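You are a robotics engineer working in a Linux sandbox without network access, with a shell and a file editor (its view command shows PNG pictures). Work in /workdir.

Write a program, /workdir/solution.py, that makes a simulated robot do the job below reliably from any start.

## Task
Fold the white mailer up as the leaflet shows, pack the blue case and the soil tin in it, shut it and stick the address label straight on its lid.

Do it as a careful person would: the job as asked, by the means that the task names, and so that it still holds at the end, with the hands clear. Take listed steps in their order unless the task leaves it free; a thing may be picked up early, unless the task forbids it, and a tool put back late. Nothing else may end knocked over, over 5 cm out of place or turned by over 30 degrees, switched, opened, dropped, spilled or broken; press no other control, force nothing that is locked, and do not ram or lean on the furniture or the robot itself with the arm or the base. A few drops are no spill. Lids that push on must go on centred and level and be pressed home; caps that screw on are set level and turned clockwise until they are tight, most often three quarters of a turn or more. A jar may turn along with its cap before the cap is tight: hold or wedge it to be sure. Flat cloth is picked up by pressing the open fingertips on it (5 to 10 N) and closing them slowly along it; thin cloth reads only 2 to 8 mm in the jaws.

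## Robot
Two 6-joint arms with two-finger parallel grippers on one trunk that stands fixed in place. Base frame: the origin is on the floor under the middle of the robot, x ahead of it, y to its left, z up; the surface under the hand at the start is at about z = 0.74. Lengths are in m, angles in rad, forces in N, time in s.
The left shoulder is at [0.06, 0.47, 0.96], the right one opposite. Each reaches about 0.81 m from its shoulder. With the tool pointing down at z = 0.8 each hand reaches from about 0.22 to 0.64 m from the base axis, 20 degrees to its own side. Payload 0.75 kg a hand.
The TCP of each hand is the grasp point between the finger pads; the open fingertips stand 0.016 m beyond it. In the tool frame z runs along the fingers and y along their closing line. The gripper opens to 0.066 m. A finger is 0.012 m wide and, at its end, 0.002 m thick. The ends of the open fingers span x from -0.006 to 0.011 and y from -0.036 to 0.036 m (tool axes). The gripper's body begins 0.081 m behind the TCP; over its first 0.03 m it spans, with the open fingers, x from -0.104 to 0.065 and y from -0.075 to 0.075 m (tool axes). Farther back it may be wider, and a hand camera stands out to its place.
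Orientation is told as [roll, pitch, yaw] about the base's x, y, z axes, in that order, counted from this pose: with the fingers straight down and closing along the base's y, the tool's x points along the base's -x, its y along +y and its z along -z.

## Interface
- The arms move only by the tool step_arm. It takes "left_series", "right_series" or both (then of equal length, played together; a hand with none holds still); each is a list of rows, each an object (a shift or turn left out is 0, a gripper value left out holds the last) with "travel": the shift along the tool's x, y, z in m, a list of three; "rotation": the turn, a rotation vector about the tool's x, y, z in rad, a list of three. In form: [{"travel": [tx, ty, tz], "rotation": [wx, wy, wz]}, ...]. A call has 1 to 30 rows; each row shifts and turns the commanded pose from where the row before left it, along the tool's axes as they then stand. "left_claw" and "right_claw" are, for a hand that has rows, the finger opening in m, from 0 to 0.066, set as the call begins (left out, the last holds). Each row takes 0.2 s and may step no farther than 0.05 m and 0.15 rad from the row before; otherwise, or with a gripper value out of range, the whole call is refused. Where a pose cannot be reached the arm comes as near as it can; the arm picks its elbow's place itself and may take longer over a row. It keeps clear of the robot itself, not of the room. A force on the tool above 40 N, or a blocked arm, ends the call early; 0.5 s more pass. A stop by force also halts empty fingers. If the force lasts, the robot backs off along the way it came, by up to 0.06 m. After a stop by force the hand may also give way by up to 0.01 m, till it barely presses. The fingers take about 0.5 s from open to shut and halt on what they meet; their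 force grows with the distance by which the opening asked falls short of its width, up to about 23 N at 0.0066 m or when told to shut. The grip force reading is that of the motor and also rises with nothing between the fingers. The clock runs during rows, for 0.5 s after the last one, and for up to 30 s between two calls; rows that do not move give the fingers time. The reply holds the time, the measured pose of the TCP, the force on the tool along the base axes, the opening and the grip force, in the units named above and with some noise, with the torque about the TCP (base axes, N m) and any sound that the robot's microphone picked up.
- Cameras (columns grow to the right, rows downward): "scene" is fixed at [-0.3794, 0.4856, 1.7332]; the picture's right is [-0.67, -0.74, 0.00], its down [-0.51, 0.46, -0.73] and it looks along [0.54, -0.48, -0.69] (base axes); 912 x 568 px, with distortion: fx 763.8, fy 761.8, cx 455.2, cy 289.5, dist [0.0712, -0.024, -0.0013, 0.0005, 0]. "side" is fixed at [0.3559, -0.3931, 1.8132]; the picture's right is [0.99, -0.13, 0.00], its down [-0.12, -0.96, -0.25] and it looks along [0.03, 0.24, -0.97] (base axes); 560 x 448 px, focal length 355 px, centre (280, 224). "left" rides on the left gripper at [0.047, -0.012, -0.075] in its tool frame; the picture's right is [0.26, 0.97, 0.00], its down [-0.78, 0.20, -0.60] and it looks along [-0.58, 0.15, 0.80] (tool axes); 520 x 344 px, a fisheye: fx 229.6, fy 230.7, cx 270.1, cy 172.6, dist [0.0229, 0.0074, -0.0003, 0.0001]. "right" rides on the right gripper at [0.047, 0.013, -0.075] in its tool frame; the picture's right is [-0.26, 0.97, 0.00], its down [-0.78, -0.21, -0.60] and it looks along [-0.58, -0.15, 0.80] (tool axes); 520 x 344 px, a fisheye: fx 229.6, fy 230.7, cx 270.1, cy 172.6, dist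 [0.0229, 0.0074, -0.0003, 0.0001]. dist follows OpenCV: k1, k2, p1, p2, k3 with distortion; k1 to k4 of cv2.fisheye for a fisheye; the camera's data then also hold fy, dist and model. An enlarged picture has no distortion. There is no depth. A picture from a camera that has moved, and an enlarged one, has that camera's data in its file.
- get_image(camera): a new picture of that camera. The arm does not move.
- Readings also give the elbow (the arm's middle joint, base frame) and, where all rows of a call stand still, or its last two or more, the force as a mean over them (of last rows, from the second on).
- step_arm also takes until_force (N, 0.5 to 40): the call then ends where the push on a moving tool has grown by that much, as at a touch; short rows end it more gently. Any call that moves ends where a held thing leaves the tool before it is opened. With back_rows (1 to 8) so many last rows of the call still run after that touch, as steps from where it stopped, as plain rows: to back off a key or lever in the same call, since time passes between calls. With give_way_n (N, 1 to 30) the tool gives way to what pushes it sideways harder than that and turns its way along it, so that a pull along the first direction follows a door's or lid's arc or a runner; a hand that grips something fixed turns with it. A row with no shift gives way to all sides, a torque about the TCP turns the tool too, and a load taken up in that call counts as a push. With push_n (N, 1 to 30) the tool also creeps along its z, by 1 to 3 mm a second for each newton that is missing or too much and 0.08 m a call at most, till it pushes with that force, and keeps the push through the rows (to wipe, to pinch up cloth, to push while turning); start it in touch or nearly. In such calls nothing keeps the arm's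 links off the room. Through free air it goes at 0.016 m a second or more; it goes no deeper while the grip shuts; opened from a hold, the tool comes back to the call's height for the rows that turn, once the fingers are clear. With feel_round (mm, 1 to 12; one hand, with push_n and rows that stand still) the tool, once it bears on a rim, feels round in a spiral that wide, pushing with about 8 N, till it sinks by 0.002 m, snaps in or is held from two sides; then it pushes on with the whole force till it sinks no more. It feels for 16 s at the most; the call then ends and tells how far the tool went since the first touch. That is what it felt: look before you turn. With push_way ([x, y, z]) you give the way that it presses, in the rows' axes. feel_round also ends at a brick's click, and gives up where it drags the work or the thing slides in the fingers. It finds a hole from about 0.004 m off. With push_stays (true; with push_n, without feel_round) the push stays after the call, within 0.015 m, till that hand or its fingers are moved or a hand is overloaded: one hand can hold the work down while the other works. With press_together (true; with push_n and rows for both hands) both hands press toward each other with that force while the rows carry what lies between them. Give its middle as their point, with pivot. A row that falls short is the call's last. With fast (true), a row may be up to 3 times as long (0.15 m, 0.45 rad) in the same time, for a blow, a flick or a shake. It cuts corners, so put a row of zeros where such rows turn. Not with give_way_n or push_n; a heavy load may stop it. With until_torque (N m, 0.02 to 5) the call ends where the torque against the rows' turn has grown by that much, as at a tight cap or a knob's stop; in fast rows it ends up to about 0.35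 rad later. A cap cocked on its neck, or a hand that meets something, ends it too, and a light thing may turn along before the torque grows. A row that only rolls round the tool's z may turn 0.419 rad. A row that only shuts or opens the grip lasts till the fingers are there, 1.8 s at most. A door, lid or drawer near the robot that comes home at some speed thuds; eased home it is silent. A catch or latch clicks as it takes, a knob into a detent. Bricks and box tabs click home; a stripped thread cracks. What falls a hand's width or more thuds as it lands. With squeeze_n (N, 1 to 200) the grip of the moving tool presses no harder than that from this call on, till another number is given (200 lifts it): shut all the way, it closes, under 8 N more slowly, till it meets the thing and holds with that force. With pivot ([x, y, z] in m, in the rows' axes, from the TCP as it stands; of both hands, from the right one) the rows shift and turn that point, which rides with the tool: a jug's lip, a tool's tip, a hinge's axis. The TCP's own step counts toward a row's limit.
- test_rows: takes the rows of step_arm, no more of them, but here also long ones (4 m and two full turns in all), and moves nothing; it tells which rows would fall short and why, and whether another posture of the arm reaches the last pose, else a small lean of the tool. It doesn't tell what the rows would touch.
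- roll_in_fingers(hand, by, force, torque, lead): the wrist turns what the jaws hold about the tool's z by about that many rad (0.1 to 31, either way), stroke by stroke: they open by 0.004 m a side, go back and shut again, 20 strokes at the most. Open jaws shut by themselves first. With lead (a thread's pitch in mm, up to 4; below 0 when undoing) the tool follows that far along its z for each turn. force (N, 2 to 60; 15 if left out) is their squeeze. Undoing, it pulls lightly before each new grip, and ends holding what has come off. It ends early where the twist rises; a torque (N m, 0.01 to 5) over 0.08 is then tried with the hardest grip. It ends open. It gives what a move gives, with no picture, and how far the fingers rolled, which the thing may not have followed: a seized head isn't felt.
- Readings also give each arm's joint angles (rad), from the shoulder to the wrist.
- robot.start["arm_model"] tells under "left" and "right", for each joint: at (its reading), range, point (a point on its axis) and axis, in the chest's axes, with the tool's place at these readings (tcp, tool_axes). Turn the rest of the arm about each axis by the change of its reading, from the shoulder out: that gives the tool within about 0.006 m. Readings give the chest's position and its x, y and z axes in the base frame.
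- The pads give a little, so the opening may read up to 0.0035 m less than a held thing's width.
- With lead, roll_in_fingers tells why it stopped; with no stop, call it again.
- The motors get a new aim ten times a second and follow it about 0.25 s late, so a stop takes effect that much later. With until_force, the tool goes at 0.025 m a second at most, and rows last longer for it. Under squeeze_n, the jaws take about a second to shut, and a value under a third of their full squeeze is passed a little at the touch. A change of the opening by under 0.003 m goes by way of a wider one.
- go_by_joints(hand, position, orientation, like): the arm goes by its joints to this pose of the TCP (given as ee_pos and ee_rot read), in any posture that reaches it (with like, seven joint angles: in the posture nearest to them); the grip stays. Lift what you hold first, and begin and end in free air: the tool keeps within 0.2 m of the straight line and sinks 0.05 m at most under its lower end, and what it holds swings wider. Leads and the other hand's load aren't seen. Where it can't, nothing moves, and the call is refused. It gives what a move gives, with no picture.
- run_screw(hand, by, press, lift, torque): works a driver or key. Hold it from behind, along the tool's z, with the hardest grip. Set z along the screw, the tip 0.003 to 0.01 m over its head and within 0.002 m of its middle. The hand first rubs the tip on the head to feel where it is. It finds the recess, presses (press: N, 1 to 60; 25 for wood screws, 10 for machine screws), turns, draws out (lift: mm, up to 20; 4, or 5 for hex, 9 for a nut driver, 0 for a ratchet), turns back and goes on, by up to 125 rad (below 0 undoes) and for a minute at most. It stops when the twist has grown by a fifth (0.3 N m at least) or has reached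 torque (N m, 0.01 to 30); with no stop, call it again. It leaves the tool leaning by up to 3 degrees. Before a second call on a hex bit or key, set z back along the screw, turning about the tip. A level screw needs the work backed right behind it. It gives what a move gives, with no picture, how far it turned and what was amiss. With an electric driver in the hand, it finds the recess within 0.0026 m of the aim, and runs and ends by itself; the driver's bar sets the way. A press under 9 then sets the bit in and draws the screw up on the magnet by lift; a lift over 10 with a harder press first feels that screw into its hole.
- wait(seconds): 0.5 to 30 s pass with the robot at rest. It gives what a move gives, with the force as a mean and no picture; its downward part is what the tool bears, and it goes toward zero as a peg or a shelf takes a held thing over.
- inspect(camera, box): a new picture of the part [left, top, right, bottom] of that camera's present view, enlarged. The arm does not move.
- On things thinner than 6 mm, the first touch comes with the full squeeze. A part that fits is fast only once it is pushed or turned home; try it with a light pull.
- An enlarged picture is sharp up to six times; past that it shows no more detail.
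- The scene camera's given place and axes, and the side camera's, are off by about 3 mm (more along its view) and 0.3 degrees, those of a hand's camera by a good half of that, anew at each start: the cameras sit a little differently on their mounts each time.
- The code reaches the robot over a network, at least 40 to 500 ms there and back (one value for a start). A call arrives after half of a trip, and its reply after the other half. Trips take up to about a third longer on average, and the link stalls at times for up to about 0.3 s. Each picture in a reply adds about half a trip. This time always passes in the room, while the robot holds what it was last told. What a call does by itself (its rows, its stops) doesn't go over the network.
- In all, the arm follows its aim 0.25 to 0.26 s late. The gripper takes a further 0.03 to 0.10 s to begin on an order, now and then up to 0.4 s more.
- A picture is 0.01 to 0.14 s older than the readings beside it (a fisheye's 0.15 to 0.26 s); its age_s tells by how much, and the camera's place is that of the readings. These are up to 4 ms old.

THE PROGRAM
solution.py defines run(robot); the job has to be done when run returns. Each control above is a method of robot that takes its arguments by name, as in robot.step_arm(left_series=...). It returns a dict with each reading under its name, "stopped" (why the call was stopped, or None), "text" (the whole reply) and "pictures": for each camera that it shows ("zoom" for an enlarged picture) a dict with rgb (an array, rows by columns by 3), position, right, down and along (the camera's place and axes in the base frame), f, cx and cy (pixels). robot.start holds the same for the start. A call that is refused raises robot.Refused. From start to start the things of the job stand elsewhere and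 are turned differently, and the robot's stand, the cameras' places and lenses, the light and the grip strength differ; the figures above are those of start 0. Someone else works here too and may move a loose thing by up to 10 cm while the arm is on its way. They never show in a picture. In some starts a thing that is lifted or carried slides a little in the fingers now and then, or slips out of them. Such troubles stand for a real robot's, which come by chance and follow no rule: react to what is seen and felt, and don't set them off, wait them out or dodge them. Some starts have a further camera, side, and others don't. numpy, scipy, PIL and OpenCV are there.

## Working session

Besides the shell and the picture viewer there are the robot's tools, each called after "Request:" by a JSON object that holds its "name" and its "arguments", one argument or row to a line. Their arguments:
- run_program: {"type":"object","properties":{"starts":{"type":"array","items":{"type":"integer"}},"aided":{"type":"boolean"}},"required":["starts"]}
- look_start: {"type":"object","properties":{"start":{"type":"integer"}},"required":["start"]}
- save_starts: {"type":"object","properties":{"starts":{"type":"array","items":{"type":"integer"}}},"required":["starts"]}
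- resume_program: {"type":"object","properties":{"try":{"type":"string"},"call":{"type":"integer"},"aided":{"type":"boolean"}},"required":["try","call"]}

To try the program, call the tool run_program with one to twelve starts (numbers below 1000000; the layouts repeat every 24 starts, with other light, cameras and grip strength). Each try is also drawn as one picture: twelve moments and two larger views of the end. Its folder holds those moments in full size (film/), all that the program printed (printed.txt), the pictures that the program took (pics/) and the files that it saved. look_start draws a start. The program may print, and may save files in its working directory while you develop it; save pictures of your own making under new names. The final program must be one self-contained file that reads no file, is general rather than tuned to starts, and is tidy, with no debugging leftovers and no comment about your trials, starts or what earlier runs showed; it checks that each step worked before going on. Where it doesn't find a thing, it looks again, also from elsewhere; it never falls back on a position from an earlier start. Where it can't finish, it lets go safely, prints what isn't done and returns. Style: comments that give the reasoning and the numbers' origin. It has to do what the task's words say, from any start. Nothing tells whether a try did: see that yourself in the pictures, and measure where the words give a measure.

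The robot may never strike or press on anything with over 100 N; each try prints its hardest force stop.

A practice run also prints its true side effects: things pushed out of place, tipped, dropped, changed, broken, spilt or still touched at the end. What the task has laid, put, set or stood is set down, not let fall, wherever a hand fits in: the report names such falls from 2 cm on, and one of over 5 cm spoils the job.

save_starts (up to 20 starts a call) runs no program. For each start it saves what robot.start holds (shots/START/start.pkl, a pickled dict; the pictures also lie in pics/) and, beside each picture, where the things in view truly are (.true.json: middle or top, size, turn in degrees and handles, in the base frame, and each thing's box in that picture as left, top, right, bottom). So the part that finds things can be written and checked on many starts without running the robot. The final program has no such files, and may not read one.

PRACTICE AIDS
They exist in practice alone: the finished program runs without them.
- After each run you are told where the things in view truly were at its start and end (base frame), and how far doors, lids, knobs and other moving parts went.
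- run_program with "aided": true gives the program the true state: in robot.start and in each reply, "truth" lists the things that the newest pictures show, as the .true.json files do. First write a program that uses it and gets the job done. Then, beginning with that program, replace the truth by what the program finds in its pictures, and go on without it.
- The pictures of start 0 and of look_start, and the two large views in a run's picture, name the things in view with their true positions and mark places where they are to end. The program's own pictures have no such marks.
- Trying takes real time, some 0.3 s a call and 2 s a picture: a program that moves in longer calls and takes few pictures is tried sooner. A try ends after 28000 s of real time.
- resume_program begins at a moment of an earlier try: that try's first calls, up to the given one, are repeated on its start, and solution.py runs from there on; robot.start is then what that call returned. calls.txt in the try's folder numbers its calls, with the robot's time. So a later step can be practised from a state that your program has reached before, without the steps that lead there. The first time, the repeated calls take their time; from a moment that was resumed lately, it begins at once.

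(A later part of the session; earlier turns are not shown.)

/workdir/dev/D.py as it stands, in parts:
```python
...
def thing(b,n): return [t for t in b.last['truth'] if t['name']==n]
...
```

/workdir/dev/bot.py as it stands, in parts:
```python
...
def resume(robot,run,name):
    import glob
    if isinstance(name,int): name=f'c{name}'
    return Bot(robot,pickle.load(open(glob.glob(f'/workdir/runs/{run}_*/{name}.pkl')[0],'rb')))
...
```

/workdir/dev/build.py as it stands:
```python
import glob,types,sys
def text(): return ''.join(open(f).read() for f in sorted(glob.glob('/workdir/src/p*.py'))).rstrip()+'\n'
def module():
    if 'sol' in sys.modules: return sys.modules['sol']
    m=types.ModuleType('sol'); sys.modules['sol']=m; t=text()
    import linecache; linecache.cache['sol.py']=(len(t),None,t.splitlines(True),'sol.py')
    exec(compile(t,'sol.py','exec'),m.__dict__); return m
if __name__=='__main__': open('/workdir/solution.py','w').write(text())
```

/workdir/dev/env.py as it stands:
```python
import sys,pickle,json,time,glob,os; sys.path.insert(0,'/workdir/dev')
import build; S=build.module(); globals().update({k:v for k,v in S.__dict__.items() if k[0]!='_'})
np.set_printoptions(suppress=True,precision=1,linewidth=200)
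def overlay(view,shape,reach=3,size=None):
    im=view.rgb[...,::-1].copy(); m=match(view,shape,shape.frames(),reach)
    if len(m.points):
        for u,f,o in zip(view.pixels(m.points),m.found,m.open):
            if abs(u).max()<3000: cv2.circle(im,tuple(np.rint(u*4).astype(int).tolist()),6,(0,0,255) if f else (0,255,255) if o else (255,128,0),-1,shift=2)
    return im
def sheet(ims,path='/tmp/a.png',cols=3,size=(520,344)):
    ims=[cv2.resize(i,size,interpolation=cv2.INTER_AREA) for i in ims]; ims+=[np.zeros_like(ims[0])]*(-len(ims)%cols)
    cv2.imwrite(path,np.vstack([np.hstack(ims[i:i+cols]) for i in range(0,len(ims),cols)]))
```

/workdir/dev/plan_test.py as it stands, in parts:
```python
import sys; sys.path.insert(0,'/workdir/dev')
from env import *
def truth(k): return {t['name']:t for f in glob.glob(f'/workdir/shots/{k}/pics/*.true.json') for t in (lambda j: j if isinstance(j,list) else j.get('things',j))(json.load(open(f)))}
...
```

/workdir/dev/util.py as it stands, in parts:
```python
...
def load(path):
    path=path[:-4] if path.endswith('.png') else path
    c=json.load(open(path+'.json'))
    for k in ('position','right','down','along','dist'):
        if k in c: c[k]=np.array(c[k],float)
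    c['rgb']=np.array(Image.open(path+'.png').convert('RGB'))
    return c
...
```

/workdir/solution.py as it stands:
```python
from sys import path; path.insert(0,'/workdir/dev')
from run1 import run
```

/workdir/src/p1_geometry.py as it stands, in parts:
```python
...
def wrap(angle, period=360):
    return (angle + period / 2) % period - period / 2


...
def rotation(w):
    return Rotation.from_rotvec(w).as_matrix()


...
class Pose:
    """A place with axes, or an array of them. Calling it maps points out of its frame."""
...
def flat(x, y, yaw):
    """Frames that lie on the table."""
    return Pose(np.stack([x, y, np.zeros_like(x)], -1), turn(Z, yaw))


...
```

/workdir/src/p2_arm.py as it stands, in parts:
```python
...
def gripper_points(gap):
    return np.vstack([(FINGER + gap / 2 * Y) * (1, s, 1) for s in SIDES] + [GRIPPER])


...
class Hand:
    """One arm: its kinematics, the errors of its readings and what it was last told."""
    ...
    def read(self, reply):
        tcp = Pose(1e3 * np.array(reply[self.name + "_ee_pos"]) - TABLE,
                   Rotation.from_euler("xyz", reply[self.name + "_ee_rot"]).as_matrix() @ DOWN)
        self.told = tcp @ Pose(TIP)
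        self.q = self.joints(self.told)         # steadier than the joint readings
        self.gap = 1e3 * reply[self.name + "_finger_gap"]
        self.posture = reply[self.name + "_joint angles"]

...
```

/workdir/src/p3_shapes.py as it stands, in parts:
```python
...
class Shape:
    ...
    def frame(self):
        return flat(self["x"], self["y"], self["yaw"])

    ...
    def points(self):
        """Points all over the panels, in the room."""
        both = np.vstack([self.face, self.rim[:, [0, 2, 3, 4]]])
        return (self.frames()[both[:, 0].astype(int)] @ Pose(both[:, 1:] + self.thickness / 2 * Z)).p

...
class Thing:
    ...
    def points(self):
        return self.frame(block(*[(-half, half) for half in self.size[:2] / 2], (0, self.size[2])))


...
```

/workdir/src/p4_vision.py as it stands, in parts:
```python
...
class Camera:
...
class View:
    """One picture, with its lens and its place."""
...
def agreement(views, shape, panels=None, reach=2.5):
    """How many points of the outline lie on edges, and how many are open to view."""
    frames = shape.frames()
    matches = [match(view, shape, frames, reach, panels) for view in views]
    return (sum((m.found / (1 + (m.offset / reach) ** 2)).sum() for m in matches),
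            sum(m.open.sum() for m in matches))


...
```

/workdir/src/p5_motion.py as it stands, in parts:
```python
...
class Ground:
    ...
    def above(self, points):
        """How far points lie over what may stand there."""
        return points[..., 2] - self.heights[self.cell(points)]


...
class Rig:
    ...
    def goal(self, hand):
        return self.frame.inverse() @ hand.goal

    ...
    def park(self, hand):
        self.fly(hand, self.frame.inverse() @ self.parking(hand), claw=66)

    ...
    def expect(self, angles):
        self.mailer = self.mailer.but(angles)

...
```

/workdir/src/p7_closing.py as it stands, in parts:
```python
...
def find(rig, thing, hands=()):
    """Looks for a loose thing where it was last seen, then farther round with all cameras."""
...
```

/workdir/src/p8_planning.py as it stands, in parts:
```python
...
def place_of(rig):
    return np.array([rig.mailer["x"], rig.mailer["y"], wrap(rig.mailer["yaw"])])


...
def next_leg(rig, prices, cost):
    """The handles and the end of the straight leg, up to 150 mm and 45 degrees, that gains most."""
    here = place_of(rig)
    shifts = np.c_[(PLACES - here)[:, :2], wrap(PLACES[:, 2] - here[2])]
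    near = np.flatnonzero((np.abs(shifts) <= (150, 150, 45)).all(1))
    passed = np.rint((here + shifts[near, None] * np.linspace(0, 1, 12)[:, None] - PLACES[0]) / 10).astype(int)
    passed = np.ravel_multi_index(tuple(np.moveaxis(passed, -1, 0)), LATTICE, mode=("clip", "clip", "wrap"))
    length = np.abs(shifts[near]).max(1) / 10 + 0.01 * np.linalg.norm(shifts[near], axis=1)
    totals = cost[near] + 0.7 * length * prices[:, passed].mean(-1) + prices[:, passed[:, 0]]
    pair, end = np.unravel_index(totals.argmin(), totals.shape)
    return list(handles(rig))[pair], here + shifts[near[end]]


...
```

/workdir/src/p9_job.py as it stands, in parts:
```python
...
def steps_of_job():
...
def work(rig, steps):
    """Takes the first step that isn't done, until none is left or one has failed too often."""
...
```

```bash
cd /workdir; sed -n 60,211p dev/bot.py; cat runs/077_start0/calls.txt | head -12; ls runs/077_start0/pics | head -20; python - <<'E'
import pickle
s=pickle.load(open('/workdir/shots/14/start.pkl','rb')); print(s.keys()); print({k:list(v) for k,v in s['pictures'].items()})
E
cat shots/14/pics/000_scene.true.json | head -c 2500
```

```text
        s.check(Q,claw)
        s.play(Q,claw,learn,kw); s.save(f'c{s.calls}')
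    def solve(s,h,p,R):
        a=s.arm[h]; q,miss=a.solve(p,R)
        if miss>1 or abs(q[5])>3.02: print('MISS fly',h,round(miss),np.degrees(q)); raise SystemExit
        return q-a.offset
    def fly(s,claw={},pt={},**t):
        G={h:s.solve(h,s.o+s.Rb@(np.array(p,float)-R@np.array(pt.get(h,TIP),float)),s.Rb@R) for h,(p,R) in t.items()}
        n=1
        for h,q in G.items():
            a=s.arm[h]; a.push=np.zeros(3); P=[a.fk(a.goal+(q-a.goal)*u) for u in np.linspace(0,1,9)]
            n=max(n,int(np.ceil(8*max(max(np.linalg.norm(A[0]-B[0])/42,np.linalg.norm(rotvec(A[1].T@B[1]))/.135) for A,B in zip(P,P[1:])))))
        Q={h:np.linspace(s.arm[h].goal,q,n+1)[1:] for h,q in G.items()}
        s.check(Q,claw); s.play(Q,claw,True); s.save(f'c{s.calls}')
    def check(s,Q,claw):
        n=len(next(iter(Q.values()))); hh=tb=1e3
        for i in range(n):
            C={}
            for h,a in s.arm.items():
                C[h]=geo.cloud(*a.fk((Q[h][i] if h in Q else a.q)+a.offset),claw.get(h,a.claw))
                tb=min(tb,C[h][:sum(len(v) for v in geo.BODY.values()),2].min()-740)
            hh=min(hh,cKDTree(C['left']).query(C['right'],distance_upper_bound=30)[0].min())
        if hh<12 or tb<6: print(f'  !! hands {hh:.0f} table {tb:.0f}')
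        if hh<5 or tb<0: raise SystemExit
    def play(s,Q,claw={},learn=False,kw={}):
        rows={};info={}
        for h,L in Q.items():
            a=s.arm[h]; at=a.q.copy(); lead=a.lead.copy(); aims=[]; way=np.zeros(6)
            F1=getattr(a,'push',np.zeros(3)); F0=getattr(a,'push0',None); F0=F1 if F0 is None else F0; a.push0=None
            for i,q in enumerate(L):
                F=F0+(F1-F0)*(i+1)/len(L); d=q-at; up=d>7e-4; dn=d<-7e-4
                lead=np.where(up,-a.lag_up,np.where(dn,-a.lag_down,lead))
                way=np.where(up,np.maximum(way,0)+d,np.where(dn,np.minimum(way,0)+d,way))
                at=np.where(up|dn,q,at); aims.append(a.fk(q+lead+a.fk(q,True)[2][:3].T@F/1e3/STIFF))
            rows[h]=aims; a.lead=lead; a.goal=L[-1].copy(); info[h]=way
        # split rows that are too long
        cur={h:s.arm[h].aim for h in Q}; out={h:[] for h in Q}
        for i in range(len(next(iter(rows.values())))):
            m=1
            for h in Q:
                p,R=cur[h];q,T=rows[h][i]; m=max(m,int(np.ceil(max(np.linalg.norm(q-p)/49,np.linalg.norm(rotvec(R.T@T))/.148))))
            for h in Q:
                p,R=cur[h];q,T=rows[h][i]; w=rotvec(R.T@T)/m
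                for k in range(m):
                    out[h].append({'travel':((R@turn(w*k)).T@(q-p)/m/1e3).tolist(),'rotation':w.tolist()})
                cur[h]=rows[h][i]
        n=len(next(iter(out.values())))
        for i in range(0,n,30):
            args=dict(kw)
            for h in Q:
                args[h+'_series']=out[h][i:i+30]
                if h in claw: args[h+'_claw']=claw[h]/1e3; s.arm[h].claw=claw[h]
            s.last=s.r.step_arm(**args); s.calls+=1
            for a in s.arm.values(): a.read(s.last)
            if s.last['stopped']:
                print('STOP',s.last['stopped'])
                for h in Q: a=s.arm[h]; a.aim=a.told; a.goal=a.q.copy(); a.lead[:]=0
                if 'held thing' in s.last['stopped']:
                    import re; k=int(re.search(r'row (\d+)',s.last['stopped'])[1])+i
                    k=min(int(k*len(next(iter(Q.values())))/n),len(next(iter(Q.values())))-1)
                    return s.play({h:L[k:] for h,L in Q.items()},claw,learn,kw)
                if 'until_force' not in kw: s.show('stopped'); raise SystemExit
                return
            for l in s.last['text'].split('\n'):
                if not l.startswith(('t:','left_','right_','chest','left joints','right joints')): print('   >>',l)
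                if 'out of reach' in l: s.show('short'); raise SystemExit
        for h in Q:
            a=s.arm[h]; a.aim=cur[h]
            if learn:
                e=a.q-(a.goal+a.lead); w=info[h]
                d=np.where(abs(w)>.006,.8*(a.q-a.goal),0); a.lag_up=a.lag_up+d; a.lag_down=a.lag_down+d; a.lead=a.lead-d
    def show(s,tag='',hs=HANDS,pt={}):
        o=f'{s.calls} t{s.last["t"]} {tag}'
        for h in hs:
            k=np.array(pt.get(h,TIP),float);p=s.tip(h,k)[0]
            o+=f' | {h[0]} {p.round().astype(int)} e{(p-s.tip(h,k,True)[0]).round().astype(int)} F{(s.Rb.T@s.arm[h].force).round().astype(int)} g{s.arm[h].gap:.1f}'
        print((o+' ||'+s.truth()).replace('  ',' ').replace('[ ','['))
    def truth(s):
        o=''
        for t in s.last.get('truth',[]):
            n=t['name']
            if n=='white mailer':
                o+=f' box{(s.Rb.T@(1e3*np.array(t["centre"])-s.o)).round().astype(int)}{t["yaw"]:.0f}'+(f' tilt{t["tilt"]}' if t['tilt'] else '')
            elif 'now' in t and abs(t['now'])>.5 and not any(k in n for k in getattr(s,'mute',())): o+=' '+''.join(w[0] for w in n.split()[2:]).upper()+f'={t["now"]:.0f}'
        return o
    def snap(s,cam='scene',at=(0,30,40),size=260):
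        if cam in HANDS:
            r=s.r.get_image(camera=cam); im=r['pictures'][cam]['rgb']
        else:
            c=s.cams[cam]; P=(s.o+s.Rb@np.array(at,float))/1e3; u=project(c,P); k=c['f']*size/1e3/np.linalg.norm(P-c['position'])
            r=s.r.inspect(camera=cam,box=[int(max(0,u[0]-k)),int(max(0,u[1]-k*.62)),int(u[0]+k),int(u[1]+k*.62)]); im=r['pictures']['zoom']['rgb']
        s.calls+=1; s.add(im); s.save(f'c{s.calls}')
    def add(s,im):
        im=cv2.resize(im,(512,322),interpolation=cv2.INTER_AREA).copy(); cv2.putText(im,str(s.calls),(3,14),0,.5,(255,255,0)); s.pics.append(im)
        P=s.pics+[np.zeros_like(im)]*(-len(s.pics)%3)
        cv2.imwrite('/workdir/snap.png',np.vstack([np.hstack(P[i:i+3]) for i in range(0,len(P),3)])[...,::-1])
def start14(robot):
    b=Bot(robot); b.frame(324,5,-89.2)
    b.arm['left'].offset=np.radians([1.04,.9,-1.23,-3.68,1.57,-2.31]); b.arm['right'].offset=np.radians([-1.16,-.34,.47,3.25,-.28,.74])
    return b
def fing(sg,gap): return np.array([2.5,sg*(gap/2+1),16.])

def arc(c,u,r,a0,a1,n=None):
    n=n or int(abs(a1-a0)/12)+1
    return [np.array(c)+r*(np.cos(a)*np.array(u)+np.sin(a)*np.array([0,0,1])) for a in np.radians(np.linspace(a0,a1,n+1))[1:]]
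def resume(robot,run,name):
    import glob
    if isinstance(name,int): name=f'c{name}'
    return Bot(robot,pickle.load(open(glob.glob(f'/workdir/runs/{run}_*/{name}.pkl')[0],'rb')))
def handzoom(b,h,pt,half=45):
    c=b.cams[h]; a=b.arm[h]; p,R=Arm(b.st0,h).told
    u=project(c,(p+R@pt)/1e3)
    r=b.r.inspect(camera=h,box=[int(u[0]-half),int(u[1]-half),int(u[0]+half),int(u[1]+half)]); b.calls+=1
    b.add(r['pictures']['zoom']['rgb'][100:420])

def tool(z,y,big=None):
    """tool axes from finger direction z and (about) closing line y; big: side the big mount should be on"""
    z=np.array(z,float);z/=np.linalg.norm(z);y=np.array(y,float);y=y-z*(y@z);y/=np.linalg.norm(y);x=np.cross(y,z)
    if big is not None and x@big>0: x,y=-x,-y
    return np.c_[x,y,z]
def dirv(az,tilt): return lean(az,tilt)[:,2]
def tipof(R,toward,gap): return fing(1 if R[:,1]@np.array(toward,float)>0 else -1,gap)
X,Y,Z=np.eye(3)
def ang(b,name):
    v=[t['now'] for t in b.last['truth'] if t['name']=='white mailer '+name]
    return v[0] if v else np.nan

def pinch(b,h,at,out,angle,big,release=True,shut=53,twist=0):
    out=np.array(out,float);ax=np.cross(out,Z);H=[h]
    R0=turn(-ax*np.radians(2.4))@tool(-Z,out,big)
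    hi={h:tipof(R0,-out,66)};p=np.array(at,float)-out*62.5+(3.7 if h=='right' else 2.8)*Z
    b.go(**{h:[(p+40*Z,R0)]},claw={h:66},pt=hi,push={h:(0,0,0)})
    b.go(**{h:p+4*Z},pt=hi,step=12)
    b.go(**{h:p},pt=hi,step=2,push={h:(0,0,-11)},hold=1)
    hi={h:tipof(R0,-out,57)}
    b.go(**{h:p},pt=hi,step=2,claw={h:shut},hold=2)
    R1=turn(ax*np.radians(angle))@turn(out*np.radians(twist))@R0
    b.go(**{h:(p,R1)},pt=hi,rstep=.1); b.show('up',H,hi)
    if release: unpinch(b,h)
def unpinch(b,h):
    p,R=b.tip(h,TIP,True)
    b.go(**{h:p+3*Z},push={h:(0,0,0)},claw={h:min(66,b.arm[h].gap+8)},hold=1)
    b.go(**{h:p+3*Z-40*R[:,2]+10*Z},step=15)
def wall(th,r,off=0,x=0): return np.array([x,59,1.5])+rx(th)@[0,r,-off]
def both(b,h,out,tag):
    g=b.arm[h].gap;R=b.tip(h)[1]
    print(b.calls,tag,'in',b.tip(h,tipof(R,-out,g))[0],'edge',b.tip(h,tipof(R,out,g))[0],'g',round(g,1),'F',b.arm[h].force[2],b.truth())
def eargrip(th,phi,beta,r=16,y=30,sg=1):
    """tip place and tool axes for a grip on the right back ear: wall angle th, ear angle phi, tool beta degrees up the wall"""
    W=rx(th);E=W@ry(-phi);b_=np.radians(beta)
    p=np.array([90,59,1.5])+E@[r,y,0]
    return p,tool(-E@[np.cos(b_),np.sin(b_),0],E@Z,big=sg*E@Y)
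1 3.2 s step_arm
000_left.json
000_left.png
000_right.json
000_right.png
000_scene.json
000_scene.png
000_side.json
000_side.png
dict_keys(['stopped', 'text', 't', 'left_ee_pos', 'left_ee_rot', 'left_wrist_force', 'left_torque', 'left_finger_gap', 'left_grip_force', 'left_joint angles', 'left_elbow', 'right_ee_pos', 'right_ee_rot', 'right_wrist_force', 'right_torque', 'right_finger_gap', 'right_grip_force', 'right_joint angles', 'right_elbow', 'chest position', 'chest axes', 'pictures', 'arm_model'])
{'scene': ['position', 'right', 'down', 'along', 'f', 'cx', 'cy', 'fy', 'dist', 'model', 'age_s', 'rgb'], 'right': ['position', 'right', 'down', 'along', 'f', 'cx', 'cy', 'fy', 'dist', 'model', 'age_s', 'rgb'], 'left': ['position', 'right', 'down', 'along', 'f', 'cx', 'cy', 'fy', 'dist', 'model', 'age_s', 'rgb'], 'side': ['position', 'right', 'down', 'along', 'f', 'cx', 'cy', 'age_s', 'rgb']}
{"time_s": 0.0, "things": [{"name": "white mailer", "centre": [0.324, 0.005, 0.741], "size": [0.186, 0.118, 0.003], "yaw": -89.0, "tilt": 0, "foot_top_z": [0.74, 0.743], "box": [375, 319, 510, 443]}, {"name": "blue case", "centre": [0.468, -0.297, 0.757], "size": [0.1, 0.034, 0.018], "yaw": 19.0, "tilt": 0, "foot_top_z": [0.748, 0.766], "box": [642, 434, 682, 508]}, {"name": "white mailer inside", "top": [0.328, 0.005, 0.743], "size": [0.142, 0.091], "yaw": -89.0}, {"name": "soil tin", "centre": [0.494, -0.37, 0.757], "size": [0.044, 0.044, 0.018], "yaw": 19.0, "tilt": 0, "foot_top_z": [0.748, 0.766], "box": [692, 483, 730, 520]}, {"name": "address label", "centre": [0.312, 0.359, 0.815], "size": [0.07, 0.085, 0.0], "yaw": -76.0, "tilt": 0, "foot_top_z": [0.814, 0.816], "box": [280, 191, 346, 239]}, {"name": "white mailer left outer wall", "centre": [0.322, 0.127, 0.741], "moves": "turns",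 "axis": [1.0, 0.01, 0.0], "pivot": [0.322, 0.098, 0.741], "now": -0.0, "shut_open": [90.0, 0.0], "box": [355, 296, 436, 356]}, {"name": "white mailer left back ear", "centre": [0.409, 0.122, 0.741], "handles": [[0.405, 0.143, 0.741]], "moves": "turns", "axis": [1.0, 0.01, 0.0], "pivot": [0.411, 0.096, 0.741], "now": 0.0, "shut_open": [90.0, 0.0], "box": [421, 288, 464, 319]}, {"name": "white mailer back wall", "centre": [0.412, 0.006, 0.741], "moves": "turns", "axis": [0.01, -1.0, 0.0], "pivot": [0.383, 0.006, 0.741], "now": -0.0, "shut_open": [90.0, 0.0], "box": [437, 303, 537, 398]}, {"name": "white mailer left wall top", "centre": [0.322, 0.16, 0.741], "moves": "turns", "axis": [1.0, 0.01, 0.0], "pivot": [0.322, 0.156, 0.741], "now": 0.0, "shut_open": [90.0, 0.0], "box": [355, 295, 414, 330]}, {"name": "white mailer left front ear", "centre": [0.235, 0.12, 0.741], "handles": [[0.239, 0.14, 0.741]], "moves": "turns", "axis": [1.0, 0.01, 0.0], "pivot": [0.234, 0.093, 0.741], "now": -0.0, "shut_open": [90.0, 0.0], "box": [337, 337, 375, 376]}, {"name": "white mailer front wall", "centre": [0.236, 0.003, 0.741], "moves": "turns", "axis": [-0.01, 1.0, 0.0], "pivot": [0.265, 0.004, 0.741], "now": 0.0, "shut_open": [90.0, 0.0], "box": [344, 357, 446, 465]}, {"name": "white mailer left inner wall", "centre": [0.321, 0.191, 0.741], "handles": [[0.321, 0.212, 0.741]], "moves": "turns", "axis": [1.0, 0.01, 0.0], "pivot": [0.321, 0.163, 0.741], "now": 0.0, "shut_open": [90.0, 0.0], "box": [338, 276, 412, 329]}, {"name": "white mailer left lid wing", "centre": [0.498, 0.111, 0.741
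```

```bash
cd /workdir; cat > dev/hook.py <<'E'
"""dev only: runs src with logging, checkpoints and optional truth correction"""
import sys,pickle,time,glob,traceback,os; sys.path.insert(0,'/workdir/dev')
import build; S=build.module()
import numpy as np, cv2
np.set_printoptions(suppress=True,precision=1,linewidth=200)
NAMES={'back wall':'back','front wall':'front','lid':'lid','tuck flap':'tuck','lid tuck flap':'tuck'}
for w,s in (('right',1),('left',-1)):
    for a,b in (('outer wall','outer'),('wall top','rim'),('inner wall','inner'),('back ear','back ear'),('front ear','front ear'),('lid wing','wing')): NAMES[f'{w} {a}']=(b,s)
def short(k): return {'back':'BW','front':'FW','lid':'L','tuck':'T'}.get(k,k) if isinstance(k,str) else 'rl'[k[1]<0]+{'outer':'O','rim':'R','inner':'I','back ear':'BE','front ear':'FE','wing':'W'}[k[0]]
def getstate(v):
    d={k:getattr(v,k) for k in('camera','shake','lens','told','q') if hasattr(v,k)}; d['png']=cv2.imencode('.png',v.rgb,[cv2.IMWRITE_PNG_COMPRESSION,1])[1]; return d
def setstate(v,d):
    S.View.__init__(v,dict(position=[0,0,0],right=S.X,down=S.Y,along=S.Z,rgb=cv2.imdecode(d.pop('png'),1)),S.Camera()); v.__dict__.update(d)
S.View.__getstate__=getstate; S.View.__setstate__=setstate
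S.Rig.__getstate__=lambda r:{k:v for k,v in r.__dict__.items() if k!='robot'}
def I(v): return ' '.join(str(int(round(x))) for x in v)
class Spy:
    def __init__(s,robot,n=0):
        s.r=robot; s.start=robot.start; s.Refused=robot.Refused; s.n=n; s.T={}; s.things={}; s.rig=None; s.t=robot.start.get('t',0); s.f=open('trace.txt','w'); s.shown={}; s.take(robot.start); s.views=[]; s.pics=0
    def take(s,r):
        for t in r.get('truth',[]):
            n=t['name']
            if 'now' in t and n.startswith('white mailer '): s.T[NAMES.get(n[13:],n)]=(t['now'],s.n)
            s.things[n]=dict(t,n=s.n)
    def place(s):
        T=s.things; m=T.get('white mailer')
        if not m: return None
        P=[(0,0)];W=[m['centre'][:2]]
        for n,p in(('left outer wall',(-93,0)),('right outer wall',(93,0)),('front wall',(0,-59)),('back wall',(0,59))):
            t=T.get('white mailer '+n)
            if t and t['n']==m['n']: P.append(p);W.append(t['pivot'][:2])
        P=np.array(P)@[1,1j];W=np.array(W)@[1e3,1e3j]
        e=((W-W.mean())*np.conj(P-P.mean())).sum()+4000*np.exp(1j*np.radians(m['yaw']));e/=abs(e);o=W.mean()-e*P.mean()
        return np.array([o.real,o.imag,np.degrees(np.angle(e))])
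    def log(s,x,show=False):
        s.f.write(x+'\n'); s.f.flush()
        if show: print(x)
    def __getattr__(s,name):
        fn=getattr(s.r,name)
        def call(**k):
            where=[f'{f.name}:{f.lineno}' for f in traceback.extract_stack() if f.filename=='sol.py' and f.name not in('run','work','play','follow','go','<lambda>','<listcomp>','<genexpr>','picture','zoom')]
            try: r=fn(**k)
            except s.Refused as e: s.log(f'-- REFUSED {name} {where} {e}',True); raise
            s.n+=1; s.take(r); s.t=r.get('t',s.t)
            if name in('get_image','inspect'): s.pics+=1; s.log(f'{s.n} {name} {k["camera"]}'); return r
            o=f'{s.n} t{s.t:.0f} '+'>'.join(where[-3:]); g=s.rig
            if g:
                for h in g.hands.values():
                    if h.name+'_series' in k or k.get('hand')==h.name or np.abs(h.push).sum():
                        h.read(r); p=g.where(h).p; o+=f' |{h.name[0]} {I(p)} e {I(p-g.goal(h).p)} F {I(g.frame.R.T@r[h.name+"_wrist_force"])} g{h.gap:.1f}'
            p=s.place(); o+=' ||'
            if p is not None and (np.abs(p-s.shown.get('p',0))>(1.5,1.5,.8)).any(): s.shown['p']=p; o+=f' box {I(p)}'
            if p is not None and s.things['white mailer']['tilt']: o+=f' tilt{s.things["white mailer"]["tilt"]}'
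            for c,(v,n) in s.T.items():
                if abs(v-s.shown.get(c,0))>1.5: s.shown[c]=v; o+=f' {short(c)}={v:.0f}'
            s.log(o)
            for l in r['text'].split('\n'):
                if l and not l.startswith(('t:','left_','right_','chest','left joints','right joints')): s.log('   >> '+l[:200])
            return r
        return call
class Done(Exception): pass
def run(robot,trust=False,tries=3,upto=None,resume=None,start=None,until=1e9,before=None):
    open('sol.py','w').write(build.text()); spy=Spy(robot,resume[1] if resume else 0); count={}
    R=S.Rig; init,look,picture,zoom,find,room,fit,backoff=R.__init__,R.look,R.picture,R.zoom,S.find,S.make_room,S.fit,S.back_off
    def _init(r,robot): init(r,robot); spy.rig=r
    def keep(f):
        def g(r,*a):
            v=f(r,*a)
            if v: v.n=spy.n; spy.views.append(v)
            return v
        return g
    def dump(kind,**k): pickle.dump(dict(k,views=spy.views,T=spy.T,place=spy.place(),things=spy.things,n=spy.n),open(f'{kind}{spy.n}.pkl','wb'))
    def _look(r,*creases,**k):
        spy.views=[]; prior=r.mailer; t0=time.process_time(); err=None
        try: look(r,*creases,**k)
        except S.Setback as e: err=e
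        dump('look',prior=prior,creases=creases,got=r.mailer,hands=k.get('hands'))
        p=spy.place(); o=f'   LOOK {I(S.place_of(r))}'+(' FAILED' if err else ''); fix={}
        if p is not None:
            d=S.wrap(S.place_of(r)-p,np.array([1e4,1e4,360])); o+=f' err {d}'
            if err or (np.abs(d)>(9,9,3)).any(): fix.update(zip(('x','y','yaw'),p))
        for c in creases:
            o+=f' {short(c)}={r.mailer[c]:.0f}'
            if c in spy.T:
                v,n=spy.T[c]; o+=f'({v:.0f}{"?" if n<spy.n-3 else ""})'
                if abs(v-r.mailer[c])>5 and n>=spy.n-3: fix[c]=v
        a,b=S.agreement(spy.views,r.mailer); o+=f' agree {a:.0f}/{b} cpu {time.process_time()-t0:.1f}'
        spy.log(o+(' WRONG' if fix else ''),bool(fix))
        if trust: r.expect(fix); r.frame=r.mailer.frame()
        elif err: raise err
    def _find(r,thing,*a,**k):
        spy.views=[]; prior=thing.frame; err=None
        try: find(r,thing,*a,**k)
        except S.Setback as e: err=e
        dump('find',prior=prior,thing=thing,mailer=r.mailer); t=spy.things.get(thing.name); o=f'   FIND {thing.name} {thing.frame.p}'+(' FAILED' if err else ''); bad=err
        if t:
            c=1e3*np.array(t['centre'])-S.TABLE-thing.size[2]/2*S.Z; d=thing.frame.p-c; o+=f' err {d} yaw {S.wrap(np.degrees(np.arctan2(thing.frame.R[1,0],thing.frame.R[0,0]))-t["yaw"],180):.0f}'; bad=err or np.abs(d).max()>9
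            if trust and bad: thing.frame=S.flat(c[0],c[1],t['yaw'])+min((0,3,8,75),key=lambda z:abs(z-c[2]))*S.Z; err=None
        spy.log(o,bool(bad))
        if err: raise err
    def _fit(views,shape,*a,**k):
        out=fit(views,shape,*a,**k)
        if k.get('calibrate'): spy.log('   CAL '+' '.join(f'{h.name} {np.degrees(h.offset)}' for h in spy.rig.hands.values()))
        return out
    def ck(r): pickle.dump((r,spy.T,spy.things),open(f'ck{spy.n}.pkl','wb'))
    def _room(r,steps):
        n=steps[0].name; count[n]=count.get(n,0)+1; ck(r)
        spy.log(f'== {spy.n} t{spy.t:.0f} {n}'+(f' #{count[n]}' if count[n]>1 else ''),count[n]>1)
        if count[n]>tries or n==upto or spy.t>until: raise Done(n)
        n0=spy.n; t0=time.process_time(); room(r,steps)
        if spy.n>n0: ck(r); spy.log(f'== {spy.n} t{spy.t:.0f} slid to {I(S.place_of(r))} cpu {time.process_time()-t0:.0f}')
    def _back(r,e): spy.log(f'   SETBACK {e}'); backoff(r,e)
    R.__init__,R.look,R.picture,R.zoom,S.find,S.make_room,S.fit,S.back_off=_init,_look,keep(picture),keep(zoom),_find,_room,_fit,_back
    try:
        if resume:
            d=resume[0] if '_' in resume[0] else resume[0]+'_*'
            r,spy.T,spy.things=pickle.load(open(glob.glob(f'/workdir/runs/{d}/ck{resume[1]}.pkl')[0],'rb')); r.robot=spy; spy.rig=r
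            if before: before(r)
            def fake(x,robot): x.__dict__.update(r.__dict__); spy.rig=x
            R.__init__=fake; S.survey=lambda r:None
        S.run(spy)
    except Done as e: print('HALT at',e)
    except Exception: spy.log(traceback.format_exc()[-1500:],True)
    spy.log(f'END calls {spy.n} t {spy.t:.0f} pics {spy.pics} '+' '.join(f'{short(c)}={v:.0f}' for c,(v,n) in spy.T.items() if abs(v)>2),True)
E
cat > dev/mock.py <<'E'
"""kinematic dry run: python errors, times and clearances"""
import sys; sys.path.insert(0,'/workdir/dev')
from plan_test import *
import traceback
k=int(sys.argv[1]); r=fake(k); st=r.robot.start
class M:
    class Refused(Exception): pass
    start=st; t=0; n=0; pics=0; worst={}
    P={h.name:h.told@Pose(-TIP) for h in r.hands.values()}; G=dict(left=66,right=66)
    def reply(s):
        s.n+=1; o=dict(stopped=None,text='')
        for h,p in s.P.items(): o.update({h+'_ee_pos':(p.p+TABLE)/1e3,h+'_ee_rot':Rotation.from_matrix(p.R@DOWN).as_euler('xyz'),h+'_finger_gap':s.G[h]/1e3,h+'_joint angles':[0]*7})
        return o
    def wait(s,seconds): s.t+=seconds+.3; return s.reply()
    def go_by_joints(s,hand,position,orientation,like): s.t+=2; s.P[hand]=Pose(1e3*np.array(position)-TABLE,Rotation.from_euler('xyz',orientation).as_matrix()@DOWN); return s.reply()
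    def step_arm(s,**k):
        n=len(k.get('left_series') or k['right_series']); s.t+=.2*n+.9
        where='>'.join(f'{f.name}:{f.lineno}' for f in traceback.extract_stack() if f.filename=='sol.py' and f.name not in('run','work','play','follow','go','<lambda>'))
        for i in range(n):
            for h in s.P:
                if h+'_series' in k:
                    row=k[h+'_series'][i]; assert np.linalg.norm(row['travel'])<.05 and np.linalg.norm(row['rotation'])<.15,where
                    s.P[h]=s.P[h]@Pose(1e3*np.array(row['travel']),rotation(row['rotation'])); s.G[h]=1e3*k.get(h+'_claw',s.G[h]/1e3)
            C={h:(s.P[h]@Pose(TIP))(gripper_points(s.G[h])) for h in s.P}; nb=len(GRIPPER); m=cKDTree(r.mailer.points())
            d=dict(hands=cKDTree(C['left']).query(C['right'],distance_upper_bound=30)[0].min())
            for h in C:
                if h+'_series' in k:
                    d[h+' body-card']=m.query(C[h][-nb:],distance_upper_bound=30)[0].min(); d[h+' body-ground']=r.ground.above(C[h][-nb:]).min()+6
                    if 'fly' in where: d[h+' fly']=min(m.query(C[h],distance_upper_bound=30)[0].min(),r.ground.above(C[h]).min()+6)
            for a,v in d.items():
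                if v<12: s.worst[where,a]=min(v,s.worst.get((where,a),99))
        return s.reply()
m=r.robot=M()
for h in r.hands.values(): h.lag[:]=0; h.lag_doubt[:]=0
Hand.learn=lambda h:None; S.STIFFNESS=S.STIFFNESS*1e3
def look(x,*c,hands=()): m.pics+=1+len(hands); x.frame=x.mailer.frame()
def fnd(x,t,hands=()): m.pics+=3
Rig.look=look; Rig.require=lambda *a:None; S.find=fnd
def cl(x): x.label.placed=True
S.check_labelled=cl
room=S.make_room
def mr(x,steps):
    print(f'{m.n} t{m.t:.0f} pics {m.pics} {steps[0].name}',place_of(x))
    for (w,a),v in m.worst.items(): print('      ',w,a,round(v))
    m.worst.clear(); room(x,steps)
S.make_room=mr
for h in r.hands.values(): r.park(h)
S.work(r,S.steps_of_job())
for h in r.hands.values(): r.park(h)
print(m.n,m.t,m.pics,m.worst)
E
cat /tmp/plan.txt; timeout 550 python dev/mock.py 14
```

```text
0: [ 439. -110.   46.] >[440 -90  50] >[440 -90  50] >[440 -90  50] >[440 -90  50] >[440 -90  50] >[440 -90  50] >[440 -90  50] >[440 -90  50] >[440 -90  50] >[440 -90  50] |0: [ 360  -70 -110] cost 34 >[450 -80  50] >[450 -80  50] >[450 -80  50] >[450 -80  50] >[450 -80  50] >[450 -80  50] >[450 -80  50] >[450 -80  50] >[450 -80  50] >[450 -80  50] |1: [ 360  -70 -110] cost 34 STUCK 2 lift the left back ear >[ 450 -100   50] >[ 450 -110   40] >[ 450 -110   40] >[ 450 -110   40] >[ 450 -110   40] >[ 450 -110   40] >[ 450 -110   40] >[ 450 -110   40] >[ 450 -110   40] >[ 450 -110   40] |3: [330 -80 -70] cost 55 >[ 450 -110   40] >[ 450 -110   40] >[ 450 -110   40] >[ 450 -110   40] >[ 450 -110   40] >[ 450 -110   40] >[ 450 -110   40] >[ 450 -110   40] >[ 450 -110   40] >[ 450 -110   40] |4: [330 -80 -80] cost 48 >[ 450 -110   40] >[ 450 -110   40] >[ 450 -110   40] >[ 450 -110   40] >[ 450 -110   40] >[ 450 -110   40] >[ 450 -110   40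] >[ 450 -110   40] >[ 450 -110   40] >[ 450 -110   40] |5: [330 -80 -80] cost 48 >[ 450 -110   40] >[ 450 -110   40] >[ 450 -110   40] >[ 450 -110   40] >[ 450 -110   40] >[ 450 -110   40] >[ 450 -110   40] >[ 450 -110   40] >[ 450 -110   40] >[ 450 -110   40] |6: [ 350    0 -130] cost 31 >[ 450 -110    0] >[ 420 -110  -40] >[ 400 -100  -80] >[ 390  -70 -110] >[ 390  -70 -110] >[ 390  -70 -110] >[ 390  -70 -110] >[ 390  -70 -110] >[ 390  -70 -110] >[ 390  -70 -110] |7: [ 380  -60 -100] cost 1014 >[ 340  -70 -110] >[ 340  -70 -110] >[ 340  -70 -110] >[ 340  -70 -110] >[ 340  -70 -110] >[ 340  -70 -110] >[ 340  -70 -110] >[ 340  -70 -110] >[ 340  -70 -110] >[ 340  -70 -110] |9: [320 -80 -90] cost 107 >[ 330  -70 -110] >[ 330  -70 -110] >[ 330  -70 -110] >[ 330  -70 -110] >[ 330  -70 -110] >[ 330  -70 -110] >[ 330  -70 -110] >[ 330  -70 -110] >[ 330  -70 -110] >[ 330  -70 -110] |10: [ 320  -60 -100] cost 2 >[ 320 -100 -110] >[ 300 -120  -90] >[ 290 -110  -80] >[ 290 -110  -80] >[ 290 -110  -80] >[ 290 -110  -80] >[ 290 -110  -80] >[ 290 -110  -80] >[ 290 -110  -80] >[ 290 -110  -80] |11: [ 300 -100  -80] cost 7 >[ 290  -80 -110] >[ 290  -80 -110] >[ 290  -80 -110] >[ 290  -80 -110] >[ 290  -80 -110] >[ 290  -80 -110] >[ 290  -80 -110] >[ 290  -80 -110] >[ 290  -80 -110] >[ 290  -80 -110] |19: [ 290  -70 -120] cost 4 21s
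12: [407. -28. 160.] >[410  10 200] >[ 400   10 -150] >[ 350  -40 -110] >[310 -40 -90] >[310 -40 -90] >[310 -40 -90] >[310 -40 -90] >[310 -40 -90] >[310 -40 -90] >[310 -40 -90] |0: [310 -20 -90] cost 50 >[ 330  -40 -100] >[ 340  -30 -110] >[ 360  -10 -110] >[ 360   30 -130] >[ 360   30 -130] >[ 360   30 -130] >[ 360   30 -130] >[ 360   30 -130] >[ 360   30 -130] >[ 360   30 -130] |2: [ 350   40 -130] cost 10 >[ 360  -10 -110] >[ 360  -10 -110] >[ 360  -10 -110] >[ 360  -10 -110] >[ 360  -10 -110] >[ 360  -10 -110] >[ 360  -10 -110] >[ 360  -10 -110] >[ 360  -10 -110] >[ 360  -10 -110] |5: [ 360  -20 -100] cost 5 |9: [ 320  -60 -100] cost 5 |15: [350  10 -90] cost 7 12s
16: [481.  73.  81.] >[490  60  80] >[470  20  60] >[430 -20  30] >[410 -40  10] >[410 -40  10] >[410 -40  10] >[410 -40  10] >[410 -40  10] >[410 -40  10] >[410 -40  10] |0: [ 330   10 -110] cost 27 >[410 -50  10] >[410 -60   0] >[410 -60 -10] >[410 -40 -30] >[400 -20 -50] >[390   0 -70] >[380  10 -80] >[380  10 -80] >[380  10 -80] >[380  10 -80] |1: [370  20 -90] cost 12 >[380  10 -80] >[380  10 -80] >[380  10 -80] >[380  10 -80] >[380  10 -80] >[380  10 -80] >[380  10 -80] >[380  10 -80] >[380  10 -80] >[380  10 -80] |2: [ 360   60 -130] cost 7 >[380  10 -80] >[380  10 -80] >[380  10 -80] >[380  10 -80] >[380  10 -80] >[380  10 -80] >[380  10 -80] >[380  10 -80] >[380  10 -80] >[380  10 -80] |7: [ 380   30 -100] cost 102 >[320  10 -80] >[320  10 -80] >[320  10 -80] >[320  10 -80] >[320  10 -80] >[320  10 -80] >[320  10 -80] >[320  10 -80] >[320  10 -80] >[320  10 -80] |10: [310   0 -90] cost 7 |15: [360  30 -90] cost 4 14s
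2: [ 312. -183.  -88.] STUCK 2 lift the left back ear >[ 300 -130  -90] >[ 300 -130  -90] >[ 300 -130  -90] >[ 300 -130  -90] >[ 300 -130  -90] >[ 300 -130  -90] >[ 300 -130  -90] >[ 300 -130  -90] >[ 300 -130  -90] >[ 300 -130  -90] |3: [ 290 -120  -90] cost 6 STUCK 6 lift the front wall >[ 300 -140  -90] >[ 350 -140  -80] >[ 360 -130  -70] >[ 360 -130  -70] >[ 360 -130  -70] >[ 360 -130  -70] >[ 360 -130  -70] >[ 360 -130  -70] >[ 360 -130  -70] >[ 360 -130  -70] |7: [ 370 -110  -90] cost 208 >[ 350 -120  -70] >[ 350 -120  -70] >[ 350 -120  -70] >[ 350 -120  -70] >[ 350 -120  -70] >[ 350 -120  -70] >[ 350 -120  -70] >[ 350 -120  -70] >[ 350 -120  -70] >[ 350 -120  -70] |8: [ 330 -100  -90] cost 103 STUCK 10 roll the right wall >[ 350 -120  -80] >[340 -50 -80] |15: [340 -50 -80] cost 107 6s
17: [ 307. -110.  -64.] |0: [ 330 -120  -90] cost 271 STUCK 2 lift the left back ear >[ 300 -120  -90] >[ 300 -120  -90] >[ 300 -120  -90] >[ 300 -120  -90] >[ 300 -120  -90] >[ 300 -120  -90] >[ 300 -120  -90] >[ 300 -120  -90] >[ 300 -120  -90] >[ 300 -120  -90] |3: [ 290 -120  -90] cost 4 STUCK 6 lift the front wall >[ 300 -140  -90] >[ 330 -140 -100] >[ 330 -140 -100] >[ 330 -140 -100] >[ 330 -140 -100] >[ 330 -140 -100] >[ 330 -140 -100] >[ 330 -140 -100] >[ 330 -140 -100] >[ 330 -140 -100] |7: [ 360  -90 -100] cost 212 >[ 330 -140 -100] >[ 330 -140 -100] >[ 330 -140 -100] >[ 330 -140 -100] >[ 330 -140 -100] >[ 330 -140 -100] >[ 330 -140 -100] >[ 330 -140 -100] >[ 330 -140 -100] >[ 330 -140 -100] |8: [ 330 -100  -90] cost 106 |9: [ 320 -110  -80] cost 203 STUCK 10 roll the right wall |11: [320 -90 -70] cost 202 >[320 -90 -80] >[320 -70 -80] |18: [320 -70 -80] cost 102 10s
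18: [ 365. -123.  -95.] STUCK 2 lift the left back ear >[ 370 -110 -100] >[ 370 -110 -100] >[ 370 -110 -100] >[ 370 -110 -100] >[ 370 -110 -100] >[ 370 -110 -100] >[ 370 -110 -100] >[ 370 -110 -100] >[ 370 -110 -100] >[ 370 -110 -100] |3: [ 290 -120  -90] cost 41 >[ 370 -110 -100] >[ 370 -110 -100] >[ 370 -110 -100] >[ 370 -110 -100] >[ 370 -110 -100] >[ 370 -110 -100] >[ 370 -110 -100] >[ 370 -110 -100] >[ 370 -110 -100] >[ 370 -110 -100] |5: [ 350 -110  -70] cost 5 STUCK 6 lift the front wall >[ 380 -100 -100] >[ 400 -100 -100] >[ 410 -110  -90] >[ 400 -120  -90] >[ 370 -150  -80] >[ 330 -110  -80] |9: [ 330 -110  -80] cost 22 STUCK 10 roll the right wall |15: [360 -20 -80] cost 9 7s
8: [ 387. -114. -110.] STUCK 2 lift the left back ear >[ 330 -100 -100] >[ 330 -100 -100] >[ 330 -100 -100] >[ 330 -100 -100] >[ 330 -100 -100] >[ 330 -100 -100] >[ 330 -100 -100] >[ 330 -100 -100] >[ 330 -100 -100] >[ 330 -100 -100] |3: [320 -90 -90] cost 7 >[ 360 -100  -70] >[ 370 -100  -60] |5: [ 370 -100  -60] cost 4 >[370 -80 -60] >[370 -80 -60] >[370 -80 -60] >[370 -80 -60] >[370 -80 -60] >[370 -80 -60] >[370 -80 -60] >[370 -80 -60] >[370 -80 -60] >[370 -80 -60] |6: [350 -50 -90] cost 105 >[ 370 -110  -90] >[ 400  -80 -120] >[ 400  -80 -120] >[ 400  -80 -120] >[ 400  -80 -120] >[ 400  -80 -120] >[ 400  -80 -120] >[ 400  -80 -120] >[ 400  -80 -120] >[ 400  -80 -120] |7: [ 380  -60 -100] cost 208 >[ 360 -120 -100] >[330 -90 -70] >[320 -80 -70] >[310 -80 -80] >[310 -80 -80] >[310 -80 -80] >[310 -80 -80] >[310 -80 -80] >[310 -80 -80] >[310 -80 -80] |8: [ 320  -60 -100] cost 111 >[310 -80 -80] >[310 -80 -80] >[310 -80 -80] >[310 -80 -80] >[310 -80 -80] >[310 -80 -80] >[310 -80 -80] >[310 -80 -80] >[310 -80 -80] >[310 -80 -80] |10: [ 320  -60 -100] cost 102 |19: [330 -50 -90] cost 3 11s
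4 t10 pics 0 lift the right back ear [324.   5. -89.]
13 t30 pics 3 lift the right side wall [324.   5. -89.]
22 t47 pics 6 lift the left back ear [324.   5. -89.]
31 t66 pics 9 lift the left side wall [324.   5. -89.]
40 t83 pics 12 fold the right back ear [324.   5. -89.]
56 t113 pics 16 fold the left back ear [324.   5. -89.]
72 t143 pics 20 lift the front wall [324.   5. -89.]
95 t208 pics 29 fold the front wall [390.   0. -90.]
       make_room:1713>slide:1686>approach:968>fly:884 right fly -19
       make_room:1713>slide:1686>approach:968>fly:884 left fly -19
       make_room:1713>slide:1687>press:1011 left body-ground 8
       make_room:1713>slide:1695 left body-ground 8
112 t255 pics 33 fold the left front ear [390.   0. -90.]
127 t288 pics 37 fold the right front ear [390.   0. -90.]
142 t322 pics 41 roll the right wall [390.   0. -90.]
192 t420 pics 48 roll the left wall [390.   0. -90.]
       roll_right:1235>raise_back:1170 hands 10
       roll_right:1236>roll:1203 hands 8
       roll_right:1236>roll:1214 right body-card 2
       roll_right:1236>roll:1215 right body-card 2
       roll_right:1236>roll:1216 right body-card 3
       withdraw:927>fly:884 right body-card 2
       withdraw:927>fly:884 right fly 2
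231 t488 pics 53 pack the case [390.   0. -90.]
       roll_left:1245>roll:1214 left body-card 1
       roll_left:1245>roll:1215 left body-card 1
       roll_left:1245>roll:1216 left body-card 2
       withdraw:927>fly:884 left body-card 1
       withdraw:927>fly:884 left fly 1
246 t526 pics 62 pack the tin [390.   0. -90.]
       set_down:1327>press:1010 right body-card 12
       set_down:1327>press:1011 right body-card 11
       set_down:1329 right body-card 11
       set_down:1330>lift:1015 right body-card 12
262 t568 pics 71 crease the tuck flap [390.   0. -90.]
278 t605 pics 75 crease the wings [390.   0. -90.]
       crease_tuck:1352 right body-card 7
       crease_tuck:1353 right body-card 8
313 t691 pics 79 crease the lid [390.   0. -90.]
324 t722 pics 83 shut the lid [390.   0. -90.]
       crease_lid:1427>approach:968>fly:884 left fly 7
       crease_lid:1427>approach:968>fly:884 left body-card 7
       crease_lid:1427>approach:968>fly:884 right fly 6
       crease_lid:1427>approach:972>arrive:854 left body-card 7
       crease_lid:1431 left body-card 1
       crease_lid:1433 left body-card 2
       withdraw:929>park:918>fly:884 left fly 1
337 t756 pics 87 square the walls [390.   0. -90.]
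       shut:1460>arrive:854 left body-card 6
       shut:1466 left body-card 4
346 t778 pics 91 stick the label on [390.   0. -90.]
365 t822 pics 98 wipe the label down [390.   0. -90.]
       fetch_label:1512>arrive:854 left body-ground 11
399 885.1000000000005 101 {}
```

```bash
cd /workdir; pkill -f plan_test; python - <<'E'
import re
p='src/p8_planning.py'; s=open(p).read()
s=s.replace('''    near = np.flatnonzero((np.abs(shifts) <= (150, 150, 45)).all(1))
''','''    gains = cost < max(cost[np.abs(shifts).sum(1).argmin()], 0.5)
    near = np.flatnonzero(gains & (np.abs(shifts) <= (150, 150, 45)).all(1))
''')
open(p,'w').write(s)
E
cat > solution.py <<'E'
import sys; sys.path.insert(0,'/workdir/dev')
import hook
def run(robot): hook.run(robot,trust=True,tries=2,upto='fold the left front ear')
E
python - <<'E'
import sys; sys.path.insert(0,'/workdir/dev')
from plan_test import *
for k in range(24):
    T=truth(k); print(k,*[f"{(1e3*np.array(T[n]['centre'][:2])).astype(int)} {T[n]['yaw']:.0f} |" for n in('white mailer','address label','blue case','soil tin')])
E
```

```text
0 [ 439 -110] 46 | [311 242] -68 | [ 405 -456] -154 | [ 371 -386] -154 |
1 [341 -37] -111 | [329 293] -81 | [ 585 -362] -108 | [ 511 -339] -108 |
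2 [ 312 -183] -88 | [337 205] -96 | [ 510 -519] -162 | [ 486 -445] -162 |
3 [341 -35] -88 | [365 363] -86 | [ 560 -356] 145 | [ 605 -292] 145 |
4 [388 128] -88 | [352 433] -61 | [ 563 -176] 39 | [ 612 -237] 39 |
5 [ 269 -142] -84 | [299 265] -96 | [ 432 -366] 40 | [ 483 -426] 40 |
6 [351 -84] -96 | [388 290] -115 | [ 528 -396] 166 | [ 547 -320] 166 |
7 [323  -4] -65 | [308 358] -107 | [ 386 -299] -1 | [ 384 -377] -1 |
8 [ 387 -114] -110 | [350 249] -93 | [ 442 -445] 85 | [ 520 -452] 85 |
9 [ 374 -111] -127 | [344 252] -60 | [ 466 -488] -141 | [ 417 -427] -141 |
10 [341  10] -82 | [399 421] -98 | [ 556 -223] 84 | [ 634 -232] 84 |
11 [365 -39] -108 | [405 376] -104 | [ 546 -345] -122 | [ 479 -304] -122 |
12 [407 -28] 160 | [301 312] -89 | [ 292 -422] 96 | [ 369 -414] 96 |
13 [303  80] -92 | [306 436] -78 | [ 457 -148] 87 | [ 535 -152] 87 |
14 [324   5] -89 | [312 359] -76 | [ 468 -297] 19 | [ 494 -370] 19 |
15 [391 154] -76 | [310 457] -70 | [ 595 -245] -58 | [ 529 -286] -58 |
16 [481  73] 81 | [369 362] -111 | [ 359 -322] 69 | [ 432 -350] 69 |
17 [ 307 -110] -64 | [301 206] -92 | [ 544 -471] -123 | [ 478 -429] -123 |
18 [ 365 -123] -95 | [343 223] -56 | [ 630 -351] -78 | [ 554 -367] -78 |
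19 [366 -39] -83 | [305 348] -96 | [ 550 -398] 179 | [ 551 -320] 179 |
20 [340 -15] -93 | [348 336] -101 | [ 450 -315] -54 | [ 387 -361] -54 |
21 [364   9] -115 | [338 349] -111 | [ 373 -302] 12 | [ 389 -379] 12 |
22 [337 -50] -67 | [344 325] -90 | [ 542 -293] 175 | [ 548 -215] 175 |
23 [322 -27] -114 | [321 286] -75 | [ 395 -430] -140 | [ 345 -370] -140 |
```

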